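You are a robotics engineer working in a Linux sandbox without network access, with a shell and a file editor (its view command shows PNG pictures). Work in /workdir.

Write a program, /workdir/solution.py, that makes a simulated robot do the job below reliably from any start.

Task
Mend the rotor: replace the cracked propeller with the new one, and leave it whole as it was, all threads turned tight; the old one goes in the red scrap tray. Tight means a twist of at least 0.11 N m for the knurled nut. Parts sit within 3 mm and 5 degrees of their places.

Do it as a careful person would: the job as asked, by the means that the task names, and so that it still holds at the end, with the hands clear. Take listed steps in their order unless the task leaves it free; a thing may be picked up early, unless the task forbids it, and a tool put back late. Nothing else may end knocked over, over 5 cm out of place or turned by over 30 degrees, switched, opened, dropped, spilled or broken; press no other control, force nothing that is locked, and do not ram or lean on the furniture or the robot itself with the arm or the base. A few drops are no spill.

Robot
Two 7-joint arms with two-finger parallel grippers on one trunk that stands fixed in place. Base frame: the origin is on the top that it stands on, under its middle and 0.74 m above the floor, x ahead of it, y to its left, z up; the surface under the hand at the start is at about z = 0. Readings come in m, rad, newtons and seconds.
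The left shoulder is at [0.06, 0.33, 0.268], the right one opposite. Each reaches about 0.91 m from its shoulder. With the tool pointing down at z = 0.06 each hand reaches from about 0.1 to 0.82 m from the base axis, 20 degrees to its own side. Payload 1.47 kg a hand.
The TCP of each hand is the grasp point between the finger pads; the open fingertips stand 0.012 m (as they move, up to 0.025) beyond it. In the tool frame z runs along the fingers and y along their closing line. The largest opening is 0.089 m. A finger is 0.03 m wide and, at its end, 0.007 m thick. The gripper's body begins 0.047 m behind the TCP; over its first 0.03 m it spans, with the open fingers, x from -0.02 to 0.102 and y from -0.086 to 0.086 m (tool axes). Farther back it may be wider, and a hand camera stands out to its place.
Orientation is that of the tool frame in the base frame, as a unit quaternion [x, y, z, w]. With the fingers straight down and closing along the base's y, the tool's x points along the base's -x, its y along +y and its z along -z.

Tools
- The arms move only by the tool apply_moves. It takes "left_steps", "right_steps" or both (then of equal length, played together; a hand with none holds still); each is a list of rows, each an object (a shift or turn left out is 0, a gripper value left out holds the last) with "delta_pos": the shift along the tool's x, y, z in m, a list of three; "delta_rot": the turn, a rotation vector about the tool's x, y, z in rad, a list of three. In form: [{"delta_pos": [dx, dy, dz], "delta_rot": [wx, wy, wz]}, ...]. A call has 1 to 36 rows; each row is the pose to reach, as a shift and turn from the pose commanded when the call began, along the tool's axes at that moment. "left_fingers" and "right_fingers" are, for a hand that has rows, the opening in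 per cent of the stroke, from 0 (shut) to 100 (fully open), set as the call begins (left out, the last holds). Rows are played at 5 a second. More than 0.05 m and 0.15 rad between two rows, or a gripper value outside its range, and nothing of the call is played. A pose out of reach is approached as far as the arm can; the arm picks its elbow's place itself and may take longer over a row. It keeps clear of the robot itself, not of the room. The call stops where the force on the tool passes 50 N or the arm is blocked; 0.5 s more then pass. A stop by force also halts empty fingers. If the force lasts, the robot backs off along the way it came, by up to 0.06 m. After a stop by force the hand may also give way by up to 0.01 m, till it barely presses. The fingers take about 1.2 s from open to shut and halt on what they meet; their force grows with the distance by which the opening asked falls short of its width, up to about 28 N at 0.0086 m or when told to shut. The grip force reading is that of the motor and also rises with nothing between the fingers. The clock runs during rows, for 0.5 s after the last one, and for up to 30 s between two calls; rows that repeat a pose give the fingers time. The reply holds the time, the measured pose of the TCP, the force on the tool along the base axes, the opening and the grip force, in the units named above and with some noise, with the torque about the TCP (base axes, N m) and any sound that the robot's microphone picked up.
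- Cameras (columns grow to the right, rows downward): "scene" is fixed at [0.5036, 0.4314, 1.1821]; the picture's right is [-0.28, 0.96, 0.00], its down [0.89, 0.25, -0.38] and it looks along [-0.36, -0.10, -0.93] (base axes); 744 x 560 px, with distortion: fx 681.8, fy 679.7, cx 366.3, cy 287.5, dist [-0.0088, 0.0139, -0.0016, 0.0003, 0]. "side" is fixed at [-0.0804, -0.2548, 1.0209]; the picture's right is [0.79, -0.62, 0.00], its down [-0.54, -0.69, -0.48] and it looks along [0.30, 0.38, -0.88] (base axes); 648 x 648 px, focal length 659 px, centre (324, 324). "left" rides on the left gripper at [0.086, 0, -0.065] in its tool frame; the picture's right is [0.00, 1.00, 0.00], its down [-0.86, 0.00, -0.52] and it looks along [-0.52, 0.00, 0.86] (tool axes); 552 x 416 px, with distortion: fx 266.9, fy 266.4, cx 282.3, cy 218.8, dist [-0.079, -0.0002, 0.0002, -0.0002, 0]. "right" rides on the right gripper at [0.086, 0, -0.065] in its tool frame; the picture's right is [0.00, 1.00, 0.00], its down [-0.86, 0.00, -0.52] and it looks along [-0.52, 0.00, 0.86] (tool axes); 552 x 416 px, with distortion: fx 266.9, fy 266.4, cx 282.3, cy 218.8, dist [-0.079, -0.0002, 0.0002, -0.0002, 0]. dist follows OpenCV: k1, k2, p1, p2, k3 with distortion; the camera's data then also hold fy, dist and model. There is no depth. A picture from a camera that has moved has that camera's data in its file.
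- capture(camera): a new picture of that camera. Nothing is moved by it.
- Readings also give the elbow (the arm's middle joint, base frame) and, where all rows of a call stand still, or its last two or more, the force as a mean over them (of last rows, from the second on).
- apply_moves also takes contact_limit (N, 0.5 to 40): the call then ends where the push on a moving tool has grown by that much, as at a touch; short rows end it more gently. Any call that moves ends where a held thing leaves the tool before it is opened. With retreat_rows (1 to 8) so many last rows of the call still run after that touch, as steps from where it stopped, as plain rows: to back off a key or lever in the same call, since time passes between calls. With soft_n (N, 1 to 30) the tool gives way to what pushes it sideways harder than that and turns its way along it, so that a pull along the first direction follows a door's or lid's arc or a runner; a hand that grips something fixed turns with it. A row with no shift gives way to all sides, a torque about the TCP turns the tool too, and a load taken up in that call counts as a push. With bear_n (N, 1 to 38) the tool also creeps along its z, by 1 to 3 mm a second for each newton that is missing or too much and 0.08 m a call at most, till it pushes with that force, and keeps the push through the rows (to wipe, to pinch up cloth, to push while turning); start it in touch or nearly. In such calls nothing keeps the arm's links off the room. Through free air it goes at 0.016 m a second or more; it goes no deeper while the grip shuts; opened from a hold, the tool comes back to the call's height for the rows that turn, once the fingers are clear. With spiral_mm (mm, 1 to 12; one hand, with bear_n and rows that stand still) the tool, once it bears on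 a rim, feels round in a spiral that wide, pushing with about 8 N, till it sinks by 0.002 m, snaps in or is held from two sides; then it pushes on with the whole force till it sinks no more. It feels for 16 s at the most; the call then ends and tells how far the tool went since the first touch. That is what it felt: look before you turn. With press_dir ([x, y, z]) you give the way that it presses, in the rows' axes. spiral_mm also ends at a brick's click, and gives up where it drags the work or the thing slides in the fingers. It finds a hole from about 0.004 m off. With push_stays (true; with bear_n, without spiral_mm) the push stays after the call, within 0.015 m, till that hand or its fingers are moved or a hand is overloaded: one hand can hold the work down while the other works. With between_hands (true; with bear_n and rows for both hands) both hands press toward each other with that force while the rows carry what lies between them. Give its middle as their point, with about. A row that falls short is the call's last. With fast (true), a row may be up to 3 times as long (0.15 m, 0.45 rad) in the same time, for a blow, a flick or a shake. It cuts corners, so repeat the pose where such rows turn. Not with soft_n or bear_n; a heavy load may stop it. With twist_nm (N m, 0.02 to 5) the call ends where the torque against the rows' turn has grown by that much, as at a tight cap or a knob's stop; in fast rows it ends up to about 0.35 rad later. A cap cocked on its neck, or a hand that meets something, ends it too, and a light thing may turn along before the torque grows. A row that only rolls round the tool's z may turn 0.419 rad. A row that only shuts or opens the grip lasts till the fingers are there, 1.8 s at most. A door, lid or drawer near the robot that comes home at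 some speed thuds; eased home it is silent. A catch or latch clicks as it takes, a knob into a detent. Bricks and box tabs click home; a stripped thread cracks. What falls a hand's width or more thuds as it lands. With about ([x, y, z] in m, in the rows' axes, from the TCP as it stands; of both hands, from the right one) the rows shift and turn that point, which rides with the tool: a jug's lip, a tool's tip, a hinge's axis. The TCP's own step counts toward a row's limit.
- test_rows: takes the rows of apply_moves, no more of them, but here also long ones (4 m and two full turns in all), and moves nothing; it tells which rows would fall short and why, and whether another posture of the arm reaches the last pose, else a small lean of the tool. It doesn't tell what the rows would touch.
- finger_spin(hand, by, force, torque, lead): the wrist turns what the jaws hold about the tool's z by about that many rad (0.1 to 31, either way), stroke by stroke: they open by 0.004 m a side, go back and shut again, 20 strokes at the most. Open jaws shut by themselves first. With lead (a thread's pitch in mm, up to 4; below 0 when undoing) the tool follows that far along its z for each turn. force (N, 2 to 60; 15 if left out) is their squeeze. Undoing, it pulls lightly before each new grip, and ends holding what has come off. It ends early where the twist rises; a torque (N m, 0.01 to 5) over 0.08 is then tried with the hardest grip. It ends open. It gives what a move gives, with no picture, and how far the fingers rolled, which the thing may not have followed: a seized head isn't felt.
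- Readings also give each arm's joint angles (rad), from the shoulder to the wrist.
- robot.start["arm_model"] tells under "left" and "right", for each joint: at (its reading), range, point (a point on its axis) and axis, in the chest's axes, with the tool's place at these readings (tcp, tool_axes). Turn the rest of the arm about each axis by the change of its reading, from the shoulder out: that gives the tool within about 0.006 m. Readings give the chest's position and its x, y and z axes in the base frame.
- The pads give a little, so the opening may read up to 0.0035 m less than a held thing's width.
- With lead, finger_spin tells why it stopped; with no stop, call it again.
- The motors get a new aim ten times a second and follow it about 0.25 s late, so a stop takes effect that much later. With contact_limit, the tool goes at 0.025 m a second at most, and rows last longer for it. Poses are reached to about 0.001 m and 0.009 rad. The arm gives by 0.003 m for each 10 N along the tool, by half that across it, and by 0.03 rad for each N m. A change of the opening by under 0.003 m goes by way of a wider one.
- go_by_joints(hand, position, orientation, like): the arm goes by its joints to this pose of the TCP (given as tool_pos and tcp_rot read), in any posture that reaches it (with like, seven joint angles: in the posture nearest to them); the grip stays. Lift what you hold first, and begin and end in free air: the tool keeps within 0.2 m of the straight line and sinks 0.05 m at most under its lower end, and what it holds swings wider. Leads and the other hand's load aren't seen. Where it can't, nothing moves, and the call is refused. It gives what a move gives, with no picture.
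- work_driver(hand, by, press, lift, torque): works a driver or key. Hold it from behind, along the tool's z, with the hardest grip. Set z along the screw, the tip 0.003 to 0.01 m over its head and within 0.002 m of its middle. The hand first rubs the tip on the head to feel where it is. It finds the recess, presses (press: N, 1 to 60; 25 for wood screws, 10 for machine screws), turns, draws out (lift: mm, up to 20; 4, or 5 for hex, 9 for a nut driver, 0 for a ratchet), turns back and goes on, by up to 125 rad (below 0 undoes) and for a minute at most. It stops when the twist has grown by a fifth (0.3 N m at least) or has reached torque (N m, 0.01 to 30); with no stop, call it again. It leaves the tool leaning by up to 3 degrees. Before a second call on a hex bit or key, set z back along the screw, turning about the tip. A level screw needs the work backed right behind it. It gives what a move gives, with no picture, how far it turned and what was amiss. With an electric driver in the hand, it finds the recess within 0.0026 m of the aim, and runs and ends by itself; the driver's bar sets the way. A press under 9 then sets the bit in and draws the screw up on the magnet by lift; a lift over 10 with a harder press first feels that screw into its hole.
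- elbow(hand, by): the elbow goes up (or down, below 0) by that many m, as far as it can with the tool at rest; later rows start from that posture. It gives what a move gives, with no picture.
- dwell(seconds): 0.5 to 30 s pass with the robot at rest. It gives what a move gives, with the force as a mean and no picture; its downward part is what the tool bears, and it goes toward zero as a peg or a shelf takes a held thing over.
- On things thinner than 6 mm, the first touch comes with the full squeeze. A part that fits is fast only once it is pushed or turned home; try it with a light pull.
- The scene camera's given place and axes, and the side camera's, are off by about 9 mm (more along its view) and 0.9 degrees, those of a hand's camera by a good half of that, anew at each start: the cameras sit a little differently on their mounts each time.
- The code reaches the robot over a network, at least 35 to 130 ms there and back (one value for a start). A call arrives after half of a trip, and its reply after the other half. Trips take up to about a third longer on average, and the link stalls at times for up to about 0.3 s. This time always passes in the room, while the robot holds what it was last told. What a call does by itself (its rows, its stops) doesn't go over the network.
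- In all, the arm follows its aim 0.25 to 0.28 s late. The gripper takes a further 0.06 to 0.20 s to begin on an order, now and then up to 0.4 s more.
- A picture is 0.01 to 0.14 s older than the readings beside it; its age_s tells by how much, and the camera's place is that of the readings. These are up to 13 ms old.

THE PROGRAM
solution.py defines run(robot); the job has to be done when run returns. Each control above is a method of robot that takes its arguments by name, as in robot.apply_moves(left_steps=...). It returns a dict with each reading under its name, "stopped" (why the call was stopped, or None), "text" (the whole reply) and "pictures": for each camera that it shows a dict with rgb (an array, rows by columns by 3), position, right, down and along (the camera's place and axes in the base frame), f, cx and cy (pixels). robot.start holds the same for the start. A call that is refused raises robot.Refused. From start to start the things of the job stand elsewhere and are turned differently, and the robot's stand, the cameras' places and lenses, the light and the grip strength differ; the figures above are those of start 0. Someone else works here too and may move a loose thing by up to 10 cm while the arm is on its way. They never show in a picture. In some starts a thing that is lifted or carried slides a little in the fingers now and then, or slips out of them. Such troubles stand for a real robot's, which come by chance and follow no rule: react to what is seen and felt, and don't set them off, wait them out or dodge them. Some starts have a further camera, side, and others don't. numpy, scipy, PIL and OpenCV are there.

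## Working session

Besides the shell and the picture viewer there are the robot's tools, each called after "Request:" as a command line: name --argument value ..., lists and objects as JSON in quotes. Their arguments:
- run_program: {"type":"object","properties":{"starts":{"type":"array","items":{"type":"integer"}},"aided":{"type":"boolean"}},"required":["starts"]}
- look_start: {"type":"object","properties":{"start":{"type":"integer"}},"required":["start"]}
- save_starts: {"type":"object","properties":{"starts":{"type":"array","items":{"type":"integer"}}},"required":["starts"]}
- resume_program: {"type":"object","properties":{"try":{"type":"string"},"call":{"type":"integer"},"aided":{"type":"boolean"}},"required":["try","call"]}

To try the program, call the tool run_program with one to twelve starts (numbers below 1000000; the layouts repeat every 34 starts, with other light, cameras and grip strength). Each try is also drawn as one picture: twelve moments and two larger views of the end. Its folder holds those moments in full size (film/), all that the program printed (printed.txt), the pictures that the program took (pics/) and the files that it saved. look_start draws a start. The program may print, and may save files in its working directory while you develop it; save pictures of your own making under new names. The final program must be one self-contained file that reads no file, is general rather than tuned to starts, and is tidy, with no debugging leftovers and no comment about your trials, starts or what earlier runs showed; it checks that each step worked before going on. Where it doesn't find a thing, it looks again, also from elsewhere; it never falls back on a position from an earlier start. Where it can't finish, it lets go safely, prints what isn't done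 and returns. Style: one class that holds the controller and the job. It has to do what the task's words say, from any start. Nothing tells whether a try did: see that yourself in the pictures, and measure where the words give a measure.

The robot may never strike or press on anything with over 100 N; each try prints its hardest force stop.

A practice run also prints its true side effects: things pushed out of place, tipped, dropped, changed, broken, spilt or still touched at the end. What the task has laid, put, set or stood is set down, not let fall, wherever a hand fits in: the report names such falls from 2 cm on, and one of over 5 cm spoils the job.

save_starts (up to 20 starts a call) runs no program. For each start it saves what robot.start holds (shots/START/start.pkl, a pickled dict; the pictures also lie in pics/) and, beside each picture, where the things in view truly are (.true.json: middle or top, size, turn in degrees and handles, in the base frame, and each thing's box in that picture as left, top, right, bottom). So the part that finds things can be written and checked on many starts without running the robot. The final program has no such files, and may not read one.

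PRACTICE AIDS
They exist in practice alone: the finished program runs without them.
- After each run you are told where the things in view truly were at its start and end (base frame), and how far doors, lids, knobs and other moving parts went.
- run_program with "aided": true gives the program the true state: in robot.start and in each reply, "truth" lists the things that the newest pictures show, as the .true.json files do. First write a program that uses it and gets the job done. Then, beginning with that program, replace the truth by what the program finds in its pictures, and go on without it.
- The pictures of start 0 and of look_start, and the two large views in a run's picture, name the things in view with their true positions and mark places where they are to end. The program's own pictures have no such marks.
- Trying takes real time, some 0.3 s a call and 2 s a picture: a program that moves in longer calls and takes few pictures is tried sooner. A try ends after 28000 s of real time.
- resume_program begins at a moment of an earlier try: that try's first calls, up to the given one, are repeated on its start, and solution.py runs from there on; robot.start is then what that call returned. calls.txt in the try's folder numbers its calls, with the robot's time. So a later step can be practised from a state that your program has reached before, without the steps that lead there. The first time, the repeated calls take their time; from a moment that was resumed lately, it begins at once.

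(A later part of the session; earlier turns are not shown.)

```bash
cd /workdir; cat src/c_motion.py
```

```text
    # Room on the bench

    def chart(self, view):
        """Note as empty the space through which the view shows the bench or the tray."""
        for z, empty in self.empty.items():
            empty |= self.from_above(view, 'ground', self.cells, z) > 0.5

    def heights(self, *without):
        """A map of the heights of all things but those; space never seen empty counts as tall."""
        unknown = ~np.all(list(self.empty.values()), axis=0)
        clutter = cv2.morphologyEx(unknown.astype(np.uint8), cv2.MORPH_OPEN, disc(0.03, MAP_CELL))
        heights = TALL * clutter * (self.cells[..., 0] > 0.16) * (distance(self.cells, self.rotor) > 0.12)
        boxes = [(self.rotor, *box) for box in ROTOR_SHAPE] + [(self.cable(), *CABLE)]
        if 'spinner' in self.mounted:
            boxes.append((self.rotor, SPINNER.length, SPINNER.width, SPINNER.seat + SPINNER.height))
        boxes += [(place, PARTS[name].length, PARTS[name].width, PARTS[name].height)
                  for name, place in self.places.items() if name not in without]
        if NEW in self.places and NEW not in without:
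            boxes.append((self.drawn_out(self.places[NEW]), PROPELLER.length, PROPELLER.width, PROPELLER.height))
        for place, length, width, height in boxes:
            heights = np.maximum(heights, height * within(self.cells, place, length, width))
        for column in (MAST, *self.base.values()):
            heights[distance(self.cells, column) < 0.055] = 1.0
        return heights

    def cable(self):
        return self.rotor + [0, 0, np.pi / 2]

    def drawn_out(self, place):
        """A propeller's place, moved lengthwise till it no longer lies under the rotor's cable."""
        blades = np.linspace(-0.5, 0.5, 35)[:, None] * PROPELLER.length * unit(place[2])
        places = (shifted(place, 0.01 * step) for step in sorted(range(-20, 21), key=abs))
        return next((moved for moved in places
                     if not within(moved[:2] + blades, self.cable(), CABLE[0] + 0.03, CABLE[1] + 0.02).any()), place)

    @staticmethod
    def room(taken, poses, discs):
        """The least distance from discs (x, y, radius in the hand's axes) to the taken cells."""
        free = cv2.distanceTransform((~taken).astype(np.uint8), cv2.DIST_L2, 5) * MAP_CELL
        ahead, aside = unit(poses[..., 3]), unit(poses[..., 3] + np.pi / 2)
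        return np.min([on_map(free, poses[..., :2] + x * ahead + np.expand_dims(y, -1) * aside) - radius
                       for x, y, radius in discs], axis=0)

    @staticmethod
    def footprint(part):
        """Discs that cover a gripped part."""
        reach = (part.length - part.width) / 2
        return [(*(along * unit(part.turn or 0.0)), part.width / 2 + 0.002)
                for along in np.linspace(-reach, reach, 1 + int(reach / 0.01))]

    def clearance(self, poses, name=None, gapes=None):
        """The free distance round the hand at poses of one height: with a part in it, or open round that."""
        name = name or self.load
        part, heights, z = PARTS.get(name), self.heights(name), poses[..., 2].min()
        side = (gapes if gapes is not None else part.gape if part else self.opening()) / 2
        levels = [(-0.025, [(0, side + 0.004, 0.016), (0, -side - 0.004, 0.016)]),
                  (0.005, [(0, side + 0.015, 0.018), (0, -side - 0.015, 0.018)]),
                  (0.047, [(0, 0, 0.045), (0, 0.058, 0.028), (0, -0.058, 0.028), (0.085, 0, 0.028)])]
        if part and gapes is None:
            levels.append((-part.grip, self.footprint(part)))
        return np.min([self.room(heights > max(z + bottom - 0.006, 0), poses, discs)
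                       for bottom, discs in levels], axis=0)

    def reach_margin(self, hand, points, z=LOW):
        """How far points lie inside the hand's working ring and clear of the robot's columns.

        The arm farther from the rotor stands by the end of the bench, where a wall may be.
        It works stretched out, so that its elbow never swings back behind its shoulder.
        """
        base = self.base[hand]
        arm = np.asarray(points)[..., :2] - base
        reach = np.linalg.norm(arm, axis=-1)
        least = 0.2 if hand == self.inner else 0.35 + 0.3 * np.clip(z - LOW, 0, HIGH - LOW)
        margins = [reach - least, 0.065 + np.sqrt(ARM ** 2 - z ** 2) - reach]
        for column in (MAST, *(self.base[other] for other in self.base if other != hand)):
            share = np.clip(arm @ (column - base) / (reach ** 2 + 1e-9), 0, 1)
            margins.append(distance(base + share[..., None] * arm, column) - 0.11)
        return np.min(margins, axis=0)

    def access(self, hand, points):
        """The reach margin down at the bench, where the forearm has to clear tall things too."""
        inward = bearing(self.base[hand] - points[..., :2])
        poses = np.stack([points[..., 0], points[..., 1], np.zeros_like(inward), inward], axis=-1)
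        return np.minimum(self.reach_margin(hand, points),
                          self.room(self.heights() == TALL, poses, [(0.09, 0, 0.045), (0.16, 0, 0.045)]))

    def free_places(self, name, hands):
        """Places where a part can be set down and picked up again by the hands, best first."""
        part = PARTS[name]
        points = self.cells[::4, ::4].reshape(-1, 2)
        points = points[np.all([self.access(hand, points) > 0.025 for hand in hands], axis=0)
                        & (distance(points, self.rotor) < 0.55)]
        headings = self.front + np.arange(24) * np.pi / 12
        poses = np.array([[(*point, part.grip, heading) for heading in headings] for point in points])
        taken = (self.heights(name) > 0) | ~self.empty[0.0]
        gap = np.minimum(self.room(taken, poses, self.footprint(part)) - 0.02, self.clearance(poses, name))
        score = np.full(gap.shape, 0.028)
        for hand in hands:
            roll = wrap(poses[..., 3] - bearing(poses[..., :2] - self.base[hand]))
            usable = np.where(np.abs(roll) < 2.5, gap, -1)
            if part.turn is not None:
                usable = np.maximum(usable, np.roll(usable, 12, axis=1))
            score = np.minimum(score, usable)
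        score = np.where(score > 0, 20 * score - distance(poses, self.rotor) - 0.1 * (poses[..., 0] < 0.15)
                         - 0.02 * np.abs(wrap(headings - self.front)), -np.inf)
        places = []
        while len(places) < 5 and np.isfinite(score.max()):
            pose = poses[np.unravel_index(np.argmax(score), score.shape)]
            places.append(self.place_at(pose, name))
            score[distance(poses, pose) < 0.035] = -np.inf
        if not places:
            raise RuntimeError(f'there is no room on the bench for the {name}')
        return places

    def room_to_turn(self, poses, name):
        """The hand's clearance in a quarter turn to the left, and in one to the right."""
        return np.array([np.min([self.clearance(poses + [0, 0, 0, side * turn], name) for turn in (0, 0.8, 1.6)], axis=0)
                         for side in (1, -1)])

    def tipping_poses(self, name):
        """Poses on the open bench at which the hand can turn and can lie far back, best first."""
        points, base = self.cells[::4, ::4].reshape(-1, 2), self.base[self.hand]
        points = points[self.access(self.hand, points) > 0.03]
        poses = np.array([(*point, NUT.grip, bearing(point - base) + turn)
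                          for point, turn in product(points, np.linspace(-1.2, 1.2, 7))])
        wrists = poses[:, :2] - WRIST * unit(poses[:, 3])
        poses = poses[(distance(wrists, base) > 0.31) & (self.reach_margin(self.hand, wrists) > -0.04)]
        heights = self.heights(name)
        nuts = poses + np.pad(0.015 * unit(poses[:, 3]), ((0, 0), (0, 2)))
        gap = np.min([self.room((heights > 0) | ~self.empty[0.0], nuts, [(0, 0, 0.035)]),
                      self.room(heights > 0.02, poses, [(-0.06, 0, 0.075)]),
                      self.room(heights > 0.06, poses, [(-0.15, 0, 0.055), (-WRIST, 0, 0.04)]),
                      self.room_to_turn(nuts, name).max(axis=0)], axis=0)
        order = np.argsort(distance(poses, self.rotor) - 20 * np.minimum(gap, 0.035))
        return poses[order[gap[order] > 0][:5]]

    # The working arm

    def measured(self, hand):
        return (np.array(self.state[f'{hand}_tool_pos']),
                Rotation.from_quat(self.state[f'{hand}_tcp_rot']).as_matrix())

    def tcp(self):
        return np.array(self.state[f'{self.hand}_tool_pos'])

    def opening(self):
        return self.state[f'{self.hand}_opening']

    def pose_at(self, point, z, heading):
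        """A pose whose heading is unwound to within the wrist's range."""
        azimuth = bearing(np.asarray(point)[:2] - self.base[self.hand])
        return np.array([*point[:2], z, azimuth + wrap(heading - azimuth)])

    def pose(self, z=None, heading=None):
        """The commanded pose, or that pose at another height or heading."""
        position, axes = self.aim[self.hand]
        roll = self.state[f'{self.hand}_joint angles'][6] * (1 if self.hand == 'left' else -1)
        rough = bearing(position[:2] - self.base[self.hand]) + roll
        return np.array([*position[:2], position[2] if z is None else z,
                         rough + wrap(bearing(axes[:, 0]) - rough) if heading is None else heading])

    def rows(self, poses):
        position, axes = self.aim[self.hand]
        return [{'delta_pos': (axes.T @ (pose[:3] - position)).tolist(),
                 'delta_rot': Rotation.from_matrix(axes.T @ pointing_down(pose[3], self.lean)).as_rotvec().tolist()}
                for pose in poses]

    @staticmethod
    def line(start, end, step, turn):
        """Evenly spaced poses after the start, up to the end."""
        count = np.ceil(max(1, np.linalg.norm(end[:3] - start[:3]) / step, abs(end[3] - start[3]) / turn))
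        return list(np.linspace(start, end, int(count) + 1)[1:])

    def possible(self, corners):
        """Whether the arm can pass through the poses one after the other."""
        start = self.pose()
        roll = corners[-1][3] - bearing(corners[-1][:2] - self.base[self.hand])
        if abs(roll) > 2.9 or abs(corners[-1][3] - start[3]) > 2 * np.pi:
            return False
        poses = [pose for leg in zip([start, *corners], corners) for pose in self.line(*leg, 0.3, 1.2)]
        rows = [{**row, 'delta_rot': [0, 0, float(start[3] - pose[3])]}
                for row, pose in zip(self.rows(poses), poses)]
        return 'every row is in reach' in self.robot.test_rows(**{f'{self.hand}_steps': rows})['text']

    def play(self, poses, opening=None, **options):
        """Play poses as one call; tell whether it ran to its end. Raises if the load is lost."""
        hand, start = self.hand, self.pose()
        if opening is not None:
            options[f'{hand}_fingers'] = min(100.0, 100 * opening / STROKE)
        self.state = self.robot.apply_moves(**{f'{hand}_steps': self.rows(poses)}, **options)
        text = self.state['text']
        self.sounds += [line for line in text.splitlines() if line.startswith('heard')]
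        ended = not self.state['stopped'] and 'out of reach' not in text
        if 'bear_n' in options or not (ended or "on the row's line" in text):
            self.aim[hand] = self.measured(hand)
            self.trust[hand] = 10 if 'now the measured one' in text else 0
        else:
            path = np.linspace(start, poses[-1], 1000)
            pose = poses[-1] if ended else path[np.argmin(np.linalg.norm(path[:, :3] - self.tcp(), axis=1))]
            self.aim[hand] = (pose[:3].copy(), pointing_down(pose[3], self.lean))
        if self.load and ('left the tool' in text or not self.holds(self.load)):
            name, self.load = self.load, None
            if name not in self.mounted:
                self.places[name] = self.place_at(self.pose(), name)
            self.lose(name, 'slipped out of the fingers')
        return ended

    def holds(self, name):
        """Whether the shut fingers stand as far apart as a part is wide."""
        if name in self.astray:
            return self.opening() > 0.005
        excess = self.opening() - PARTS[name].span + PAD_GIVE
        return excess > -0.006 if self.load else abs(excess) < 0.004

    def lose(self, name, what):
        """Give up the present try, and have a loose part looked for afresh."""
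        if name not in self.mounted:
            self.astray.add(name)
        raise RuntimeError(f'the {name} {what}')

    @staticmethod
    def place_at(pose, name):
        """The place of a part that is held at a pose."""
        return np.array([*pose[:2], pose[3] - (PARTS[name].turn or 0.0)])

    def move(self, pose, hold=0, **options):
        """Go straight to a pose through free air.

        Readings scatter round the commanded pose, which no reply tells, so after a touch
        it is estimated anew as their running mean.
        """
        poses = self.line(self.pose(), pose, 0.03 if self.load else 0.04, 0.14) + [pose] * hold
        for first in range(0, len(poses), 20):
            if not self.play(poses[first:first + 20], **options):
                raise RuntimeError('the arm was stopped on its way')
        hand = self.hand
        if hold or self.trust[hand] == 0:
            self.trust[hand] = min(self.trust[hand] + 1, 10)
            share, (position, axes), (seen, seen_axes) = 1 / self.trust[hand], self.aim[hand], self.measured(hand)
            tilt = Rotation.from_matrix(axes.T @ seen_axes).as_rotvec()
            self.aim[hand] = (position + share * (seen - position),
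                              axes @ Rotation.from_rotvec(share * tilt).as_matrix())

    def roll(self, pose, wait=0, **options):
        """Turn quickly about the hand's own axis to a pose; tell whether it got there."""
        start = self.pose()
        return self.play([start] * (1 + wait) + self.line(start, pose, 0.01, 0.39), **options)

    def fingers(self, opening):
        self.play([self.pose()] * 5, opening)

    def tip(self, lean):
        """Lean the hand about the line on which its fingers shut; moves then keep that lean."""
        for self.lean in np.linspace(self.lean, lean, 1 + int(np.ceil(abs(lean - self.lean) / 0.13)))[1:]:
            self.move(self.pose())

    def feel(self, z, force):
        """Go slowly straight up or down to a height; tell whether a touch ended that."""
        return not self.play(self.line(self.pose(), self.pose(z), 0.0015, 1)[:36], contact_limit=force)

    def rise(self, z=LOW):
        """Go straight up; where the other arm is in the way, turn to the front and draw back."""
        if self.pose()[2] > z - 0.002:
            return
        if self.rotor is not None and distance(self.pose(), self.rotor) < 0.05 and not self.possible([self.pose(z)]):
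            self.move(self.pose(heading=self.front))
        try:
            self.move(self.pose(z))
        except RuntimeError:
            if 'would meet' not in self.state['text']:
                raise
            self.move(self.pose(z) + [*(0.04 * unit(bearing(self.base[self.hand] - self.pose()[:2]))), 0, 0])

    def routes(self, goal):
        """A few ways to a pose, as lists of corner poses, the shortest and freest first."""
        start = self.pose()
        vias = self.cells[::12, ::12].reshape(-1, 2)
        vias = [(start[:2] + goal[:2]) / 2, start[:2], goal[:2], *vias[self.reach_margin(self.hand, vias) > 0]]
        first, last = start[3], goal[3]
        turns = ((first + last) / 2,) * 2, (first, first), (last, last), (first, last)
        ranked = []
        for out, back in product({start[2], max(start[2], HIGH)}, {goal[2], max(goal[2], HIGH)}):
            corners = np.array([[(*start[:2], out, first), (*via, out, arrive), (*via, back, leave),
                                 (*goal[:2], back, last)] for via, (arrive, leave) in product(vias, turns)])
            costs = np.full(len(corners), 3.0 * (out - start[2] + back - goal[2]))
            for leg in range(3):
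                poses = np.linspace(corners[:, leg], corners[:, leg + 1], 15, axis=1)
                roll = np.abs(poses[..., 3] - bearing(poses[..., :2] - self.base[self.hand]))
                lack = (np.maximum(0.035 - self.clearance(poses), 0) + np.maximum(roll - 2.85, 0)
                        + np.maximum(-self.reach_margin(self.hand, poses, poses[..., 2]), 0))
                costs += apart(poses[:, 0], poses[:, -1]) * (1 + ((lack / 0.005) ** 2).mean(axis=1))
            for _ in range(2):
                best = np.argmin(costs)
                ranked.append((costs[best], list(corners[best])))
                costs[distance(corners[:, 1], corners[best, 1]) < 0.05] = np.inf
        return [corners for _, corners in sorted(ranked, key=itemgetter(0))]

    def approach(self, poses):
        """Travel to just over the first of the poses that the arm can take, and give that pose."""
        self.rise()
        self.tip(0.0)
        for pose in poses:
            over = np.array([*pose[:2], max(pose[2], LOW), pose[3]])
            for corners in [[]] if apart(over, self.pose()) < 0.03 else self.routes(over):
                if self.possible([*corners, over, pose]):
                    self.follow([*corners, over])
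                    return pose
        raise RuntimeError(f'the {self.hand} arm cannot get to where it is needed')

    def follow(self, corners):
        """Go through corner poses in stages, with the elbow kept up."""
        for corner, after in zip(corners, [*corners[1:], None]):
            here = self.pose()
            if after is None or apart(here, corner) + apart(corner, after) - apart(here, after) > 1e-4:
                stages = self.line(here, corner, 0.2, 1.0)
                for stage in stages:
                    if distance(stage, self.base[self.hand]) < 0.58:
                        self.raise_elbow()
                    self.move(stage, hold=2 * (after is None and stage is stages[-1]))

    def raise_elbow(self):
        """Turns of the hand swing the elbow out sideways, and folding the arm then swings it wider."""
        base = self.base[self.hand]
        aside = unit(bearing(self.tcp()[:2] - base) + np.pi / 2)
        if abs((self.state[f'{self.hand}_elbow'][:2] - base) @ aside) > 0.04:
            self.state = self.robot.elbow(hand=self.hand, by=0.2)

    def go_by_joints(self, joints):
        model = self.robot.start['arm_model'][self.hand]
        turn, shift = np.eye(3), np.zeros(3)
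        for angle, zero, point, axis in zip(joints, model['at'], model['point'], model['axis']):
            pivot, step = turn @ point + shift, Rotation.from_rotvec(turn @ axis * (angle - zero)).as_matrix()
            turn, shift = step @ turn, step @ (shift - pivot) + pivot
        chest = np.array(self.robot.start['chest axes']).T
        position = chest @ (turn @ model['tcp'] + shift) + self.robot.start['chest position']
        axes = chest @ turn @ np.array(model['tool_axes']).T
        self.state = self.robot.go_by_joints(
            hand=self.hand, position=position.tolist(), like=list(joints),
            orientation=Rotation.from_matrix(axes).as_quat().tolist())
        if self.state['stopped']:
            self.aim[self.hand] = self.measured(self.hand)
            raise RuntimeError(f'the {self.hand} arm was stopped on its way')
        self.aim[self.hand] = (position, axes)

    def rest(self):
        """Put the working arm out of the other's way."""
        hand = self.hand
        if hand == self.fitter:
            azimuth = 0.25 if hand == 'right' else -0.25
            point = self.base[hand] + 0.48 * unit(azimuth)
            self.approach([self.pose_at(point, 0.4, azimuth + turn) for turn in (0, 1.5, -1.5)])
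        else:
            pose, joints = self.home[hand]
            self.approach([pose])
            self.go_by_joints(PARKED if hand == self.inner else UPRIGHT)

    def use(self, hand):
        if hand != self.hand:
            self.rest()
            self.hand = hand
            if hand == self.helper:
                self.go_by_joints(self.home[hand][1])
```

```bash
cd /workdir; sed -n 1,380p src/d_job.py
```

```text
    # Finding things

    def fixed_views(self):
        return [self.look(camera) for camera in self.robot.start['pictures'] if camera not in self.base]

    def look_round(self):
        """Turn the raised hand on the spot and look to four sides."""
        azimuth = bearing(self.tcp() - [*self.base[self.hand], 0])
        views = []
        for turn in np.copysign(1, self.pose()[3] - azimuth) * np.array([2.35, 0.8, -0.8, -2.35]):
            if self.possible([self.pose(heading=azimuth + turn)]):
                self.move(self.pose(heading=azimuth + turn), hold=2)
                views.append(self.look())
        return views

    def survey(self):
        """Find the rotor, share out the work, clear the helper away and find the other things."""
        views = [self.develop(*shot) for shot in self.robot.start['pictures'].items()]
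        for view in views:
            self.chart(view)
        for self.hand, z in (('left', 0.42), ('right', 0.33)):
            self.rise(z)
            azimuth = bearing(self.tcp()[:2] - self.base[self.hand])
            self.move(self.pose(heading=azimuth + np.clip(self.pose()[3] - azimuth, -2.7, 2.7)))
            self.home[self.hand] = (self.pose(), self.state[f'{self.hand}_joint angles'])
        for self.hand in ('right', 'left'):
            views += self.look_round() + self.fixed_views()
            score, self.rotor = max((self.spot_rotor(view) for view in views), key=itemgetter(0))
            if score > 0.6:
                break
        else:
            raise RuntimeError('the rotor is not in sight')
        self.inner = min(self.base, key=lambda hand: distance(self.rotor, self.base[hand]))
        right_fits = self.reach_margin('right', self.rotor) > -0.025
        self.fitter, self.helper = ('right', 'left') if right_fits else ('left', 'right')
        self.face_rotor()
        self.hand = self.helper
        self.use(self.fitter)
        views += self.fixed_views()
        for name in (NEW, 'tray'):
            found = [(*self.spot([view], name, self.rotor, 0.6), view.camera in self.base) for view in views]
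            score, place, _ = max(found, key=lambda entry: entry[0] + 0.04 * entry[2])
            self.places[name] = place if score > 0.6 else self.search(name)[0]

    def face_rotor(self):
        across = self.rotor[2] + np.pi / 2
        outward = bearing(self.rotor[:2] - self.base[self.inner])
        self.front = outward + wrap(across - outward, np.pi)

    def look_over(self, point):
        """Views all round from over a point, or from as near to it as the hand works well."""
        base = self.base[self.hand]
        azimuth = bearing(point[:2] - base)
        stand = base + unit(azimuth) * np.clip(distance(point, base), 0.4, 0.62)
        with suppress(RuntimeError):
            self.rise()
            self.fingers(STROKE)
            self.approach([self.pose_at(stand, HIGH, azimuth + turn) for turn in (0, 1.5, -1.5)])
            return self.look_round()
        return []

    def look_for(self, name, point):
        """The score, place and floor of a thing's likeliest sighting round a point."""
        views, found = self.look_over(point), [(0.0, None, None)]
        for floor in FLOORS if name in self.astray and name not in NUTS else [0.0]:
            score, place = self.spot(views, name, point, 0.25, floor) if views else (0.0, None)
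            found.append((score - floor, place, floor))
        return max(found, key=itemgetter(0))

    def search(self, name):
        """Look for a thing where it was and round about; give its place and the floor that it lies on."""
        last, found = self.places.get(name, self.rotor)[:2], []
        for point in (last, *(last + 0.25 * unit(self.front + np.arange(4) * np.pi / 2))):
            found.append(self.look_for(name, point))
            if found[-1][0] > 0.6:
                self.places[name] = found[-1][1]
                break
        score, place, floor = max(found, key=itemgetter(0))
        if score < 0.35:
            raise RuntimeError(f'the {name} is not in sight')
        return place, floor

    def see_below(self, name):
        """Look for a thing under the hand and note its place."""
        view, last = self.look(), self.places[name]
        place = self.measure(view, name, last)
        if place is None and name not in NUTS:
            score, rough = self.spot([view], name, last, 0.13)
            if score > 0.6:
                rough[2] = last[2] if PARTS[name].turn is None else last[2] + wrap(rough[2] - last[2], np.pi)
                place = self.measure(view, name, rough, slack=0.06)
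                self.places[name] = rough
                if place is None and distance(rough, last) > 0.02:
                    raise RuntimeError(f'the {name} has moved')
        if place is None:
            self.lose(name, 'does not show where it was')
        self.places[name] = place
        return place

    def gauge_rotor(self):
        """Check the fitter's camera on the spinner, which also tells just where that is."""
        self.fingers(SPINNER.gape)
        self.approach([self.pose_at(self.rotor, z, self.front) for z in (0.26, 0.2)])
        score, place = self.spot_rotor(self.look())
        if score < 0.6:
            raise RuntimeError('the rotor does not show under the hand')
        self.rotor = place
        self.face_rotor()
        self.approach([self.pose_at(place, 0.22, self.front)])

        def find(view):
            dome = self.outline(view, SPINNER, place, SPINNER.seat)
            return None if dome is None else dome[None, :2]

        self.rotor = self.calibrate(find, place, SPINNER.seat + SPINNER.waist, [0], (0.23, 0.23, 0.17, 0.17, 0.17), 1.0)

    def gauge_pair(self, place, z):
        """Check the hand's camera on two holes a stud spacing apart, and give their place."""
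        return self.calibrate(lambda view: self.hole_pair(view, place, z, 0.02), place, z, [-STUD_OFFSET, STUD_OFFSET],
                              z + np.array([0.09, 0.09, 0.05, 0.05, 0.05]), 0.4)

    def gauge_studs(self):
        self.use(self.fitter)
        self.fingers(SPINNER.gape)
        self.approach([self.pose_at(self.rotor, LOW, self.front)])
        self.rotor = self.gauge_pair(self.rotor, NUT.seat + NUT.height)
        self.face_rotor()

    # Handling parts on the bench

    def grips(self, name, place, floor=0.0):
        """Poses that hold a part at a place, the freest first."""
        part = PARTS[name]
        turns = np.array([0, 1, -1, 2, -2, 3, -3, 4, -4]) * np.pi / 6 if part.turn is None else part.turn + np.array([0, np.pi])
        poses = np.array([self.pose_at(place[:2] - self.grip_offset(name) * unit(heading), floor + part.grip, heading)
                          for heading in place[2] + turns])
        cost = -np.minimum(self.clearance(poses, name), 0.015)
        if part.turn is not None:
            cost += 0.001 * np.abs(poses[:, 3] - self.pose()[3])
        return poses[np.argsort(cost.round(5), kind='stable')]

    def grip_offset(self, name):
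        return self.hub_offset if PARTS[name] is PROPELLER and self.hand == self.fitter else 0.0

    def over(self, place, name, height):
        """The pose nearest in heading to the present one that holds a part at a place."""
        part, heading = PARTS[name], self.pose()[3]
        if part.turn is not None:
            heading += wrap(place[2] + part.turn - heading, np.pi)
        return np.array([*(place[:2] - self.grip_offset(name) * unit(heading)), height, heading])

    def descend(self, z):
        """Go straight down to a height, the last bit slowly; tell whether a touch stopped that early."""
        if not self.play(self.line(self.pose(), self.pose(z + 0.004), 0.03, 1), contact_limit=5):
            return True
        for _ in range(3):
            if self.feel(z, 4) or abs(self.tcp()[2] - z) < 0.0012:
                break
            self.aim[self.hand][0][2] = self.tcp()[2]
        return False

    def grasp(self, name, floor):
        """Shut the fingers on a part that stands at that floor."""
        self.fingers(0)
        if not self.holds(name):
            self.fingers(PARTS[name].gape)
            self.lose(name, 'is not between the fingers')
        self.load, self.lift = name, self.tcp()[2] - floor

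    def pull(self, height, force):
        """Draw the gripped part straight up, and let go of it if it holds fast."""
        name, z = self.load, self.pose()[2]
        if self.feel(z + height, force):
            self.feel(z, 3)
            self.release()
            raise RuntimeError(f'the {name} does not come off')

    def release(self):
        part, self.load = PARTS[self.load], None
        self.fingers(part.gape)

    def hand_for(self, place, hand):
        """That hand, unless a place is beyond its reach and less so for the other."""
        return max(self.base, key=lambda each: (min(self.access(each, place), 0), each == hand))

    def bearer(self, name):
        """The hand that takes a part to where it is to end."""
        return self.hand_for(self.places['tray'], self.fitter) if name == OLD else self.fitter

    def pick_up(self, name):
        """Pick a part up from the bench, with its bearer if that reaches."""
        part = PARTS[name]
        for _ in range(3):
            self.use(self.hand_for(self.places[name], self.bearer(name)))
            self.rise()
            self.fingers(part.gape)
            pose = self.approach(self.grips(name, self.places[name]))
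            place = self.see_below(name)
            if apart(self.over(place, name, pose[2]), pose) < 0.025:
                break
        else:
            raise RuntimeError(f'the {name} does not stay in one place')
        if self.hand not in self.mount and part is PROPELLER:
            place = self.places[name] = self.gauge_pair(place, part.height)
            self.move(self.pose(heading=pose[3]))
        self.move(self.over(place, name, part.height + 0.055), hold=2, contact_limit=5)
        if distance(self.see_below(name), place) > 0.012:
            raise RuntimeError(f'the {name} has moved')
        self.move(self.over(self.places[name], name, part.height + 0.055), hold=2)
        if self.descend(part.grip):
            self.lose(name, 'is hemmed in')
        self.grasp(name, 0.0)
        self.ahead = self.sight_load()[0]
        if part is PROPELLER:
            self.draw_out(self.places[name])
        self.rise()

    def draw_out(self, place):
        """Slide a gripped propeller lengthwise from under the rotor's cable, if it lies there."""
        shift = self.drawn_out(place)[:2] - place[:2]
        if shift.any():
            self.move(self.pose() + [0, 0, 0.003, 0])
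            self.move(self.pose() + [*shift, 0, 0], contact_limit=5)

    def lower(self, floor):
        """Lower the load till it touches; tell whether that was at the floor."""
        z = floor + self.lift
        landed = (self.play(self.line(self.pose(), self.pose(z + SLIDE), 0.03, 1), contact_limit=4)
                  and self.feel(z - 0.035, 3))
        if not landed:
            self.rise()
        return landed

    def set_down(self, lean=0.0):
        """Set the load down on the bench under the hand."""
        name, pose = self.load, self.pose()
        self.tip(lean)
        if not self.lower(0.0):
            self.empty[0.0][distance(self.cells, pose) < 0.03] = False
            raise RuntimeError(f'the {name} did not come to rest on the bench')
        self.release()
        self.places[name] = self.place_at(pose, name)

    def park(self):
        """Set the load down on the open bench, within its bearer's reach, and see that it lies there."""
        name = self.load
        places = self.free_places(name, {self.hand, self.bearer(name)})
        self.approach([pose for place in places for pose in self.grips(name, place)[:2]])
        self.set_down()
        self.move(self.pose(PARTS[name].height + 0.055), hold=2)
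        if name not in self.astray:
            self.see_below(name)
        self.rise()

    def take(self, name):
        """Get a part from the bench into its bearer's hand; the other hand brings it nearer if need be."""
        if name in self.astray:
            self.retrieve(name)
        for _ in range(3):
            if not self.load:
                self.pick_up(name)
            if self.hand == self.bearer(name):
                return
            self.park()
        raise RuntimeError(f'the {name} stays out of reach')

    # Parts that have gone astray

    def retrieve(self, name):
        """Fetch a fallen part and lay it on the open bench, the right way up."""
        self.grope(name)
        if name in NUTS:
            self.stand_up(name)
        elif name == 'plate':                            # set down aslant, it cannot stay on its edge
            self.approach(self.tipping_poses(name))
            self.set_down(0.5)
        else:
            self.park()
        self.astray.remove(name)

    def locate(self, name):
        """The place and the floor of a fallen part, after a push where that helps to grip it."""
        last, tray = self.places[name], self.places['tray']
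        if name in NUTS and not self.misses and distance(last, self.stud(name)) < 0.005:
            return last, PIN_TOP                         # it may have dropped back on its stud
        if name in NUTS and distance(last, self.rotor) < 0.25 and self.look_for(name, last)[0] < 0.6:
            self.wipe_base()
        place, floor = self.search(name)
        self.use(self.hand_for(place, self.hand))
        if name == 'spinner' and floor < 0.03 and self.roll_upright(place):
            place, floor = self.search(name)
        if name == OLD and distance(tray, place) < TRAY.width / 2 and abs(wrap(place[2] - tray[2], np.pi)) < 0.3:
            place = self.draw_from_wall(place, tray)
        if distance(place, self.rotor) < 0.035:
            return place, max(floor - FLOORS[1], PARTS[name].seat)
        if {OLD, NEW} & self.mounted and floor < 0.03 and within(place[:2], self.rotor, PROPELLER.length, 0.036):
            raise RuntimeError(f'the {name} lies under a blade')
        return place, max(floor - FLOORS[1], 0.0)

    @staticmethod
    def gapes(name, place, poses):
        """The openings that go round a fallen part; the plate can also be gripped across."""
        across = (name == 'plate') & (np.abs(np.cos(poses[..., 3] - place[2])) > 0.7)
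        return np.where(across, PROPELLER.gape, NUT_GAPE if poses[..., 2].min() > NUT_GRIP and name in NUTS
                        else PARTS[name].gape)

    def gropes(self, name, place, floor):
        """Poses round a fallen part, first those that go down freely, last those that have missed it."""
        part = PARTS[name]
        count = 12 if part.turn is None else 4 if part is PLATE else 2
        headings = place[2] + (part.turn or 0.0) + np.arange(count) * 2 * np.pi / count
        poses = np.array([self.pose_at(place[:2] - offset * unit(heading), floor + part.grip, heading)
                          for offset, heading in product((0, 0.008, -0.008, 0.015, -0.015), headings)])
        gapes = self.gapes(name, place, poses)
        cost = 25 * distance(poses, place) ** 2 - 0.1 * gapes - np.mean(
            [np.minimum(self.clearance(poses + [0, 0, up, 0], name, gapes), 0.012) for up in (0, 0.012, 0.03)], axis=0)
        for miss in self.misses:
            cost += 0.02 * (distance(poses, miss) < 0.006) * (np.abs(wrap(poses[:, 3] - miss[3], np.pi)) < 0.6)
        return poses[np.argsort(cost + 0.0002 * np.abs(poses[:, 3] - self.pose()[3]))[:24]]

    def grope(self, name):
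        """Find a fallen part, go down round it as far as a touch allows and lift it."""
        place, floor = self.locate(name)
        self.rise()
        self.fingers(PARTS[name].gape)
        pose = self.approach(self.gropes(name, place, floor))
        self.misses.append(pose)
        self.fingers(float(self.gapes(name, place, pose)))
        self.descend(pose[2] - 0.004)
        if name in NUTS and self.tcp()[2] > pose[2] + 0.01:
            raise RuntimeError(f'the {name} is hemmed in')
        self.grasp(name, floor - 0.012)
        if floor == PIN_TOP and self.nut_is_fast():
            self.leave_mounted()
            raise RuntimeError(f'the {name} has caught its thread')
        self.pull(0.03, 8)
        self.misses.clear()

    def wipe(self, point, shift, floor):
        """Lower the shut fingertips to just over a floor and draw what they meet along a shift."""
        self.fingers(0)
        poses = np.array([self.pose_at(point, floor + NUT.grip, bearing(shift) + turn) for turn in (1.57, -1.57)])
        self.approach(poses[np.argsort(-self.clearance(poses + [*shift, 0.03, 0]))])
        options = {'bear_n': 4} if self.descend(floor + NUT.grip) else {'contact_limit': 5}
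        self.play(self.line(self.pose(), self.pose() + [*shift, 0, 0], 0.004, 1), **options)
        self.rise()

    def wipe_base(self):
        """Clear the corners of the rotor's shiny base, on which a nut hardly shows."""
        self.use(self.fitter)
        for way in unit(self.front + (np.arange(4) + 0.5) * np.pi / 2):
            with suppress(RuntimeError):
                self.wipe(self.rotor[:2] + 0.056 * way, 0.05 * way, BASE_HEIGHT - 0.002)

    def draw_from_wall(self, place, tray):
        """Slide the old propeller to the middle of the tray, where the fingers fit; give its place."""
        aside = unit(tray[2] + np.pi / 2)
        shift = aside * ((tray - place)[:2] @ aside)
        if np.linalg.norm(shift) > 0.008:
            self.wipe(place[:2] + 0.1 * shift, shift, 0.0)
        return place + [*shift, 0]

    def roll_upright(self, place):
        """Push the spinner over onto its rim, if it lies on its back and has room; tell whether it did."""
        views = self.look_over(place)
        way = self.hollow_side(views, place) if len(views) > 2 else None
        if way is None or self.room(self.heights('spinner') > 0.02, np.array([*place[:2], 0, bearing(way)]),
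                                    [(0.05, 0, 0.045)]) < 0:
            return False
        self.wipe(place[:2] - 0.055 * way, 0.1 * way, 0.05)
        return True

    def squeeze(self, heading, z):
        """Centre the nut under the hand between the fingers and give its width."""
        self.move(self.pose(0.055))
        self.roll(self.pose(heading=heading), wait=2, opening=SPINNER.gape)
        self.descend(z)
        self.fingers(0)
        width = self.opening()
        self.fingers(SPINNER.gape)
```

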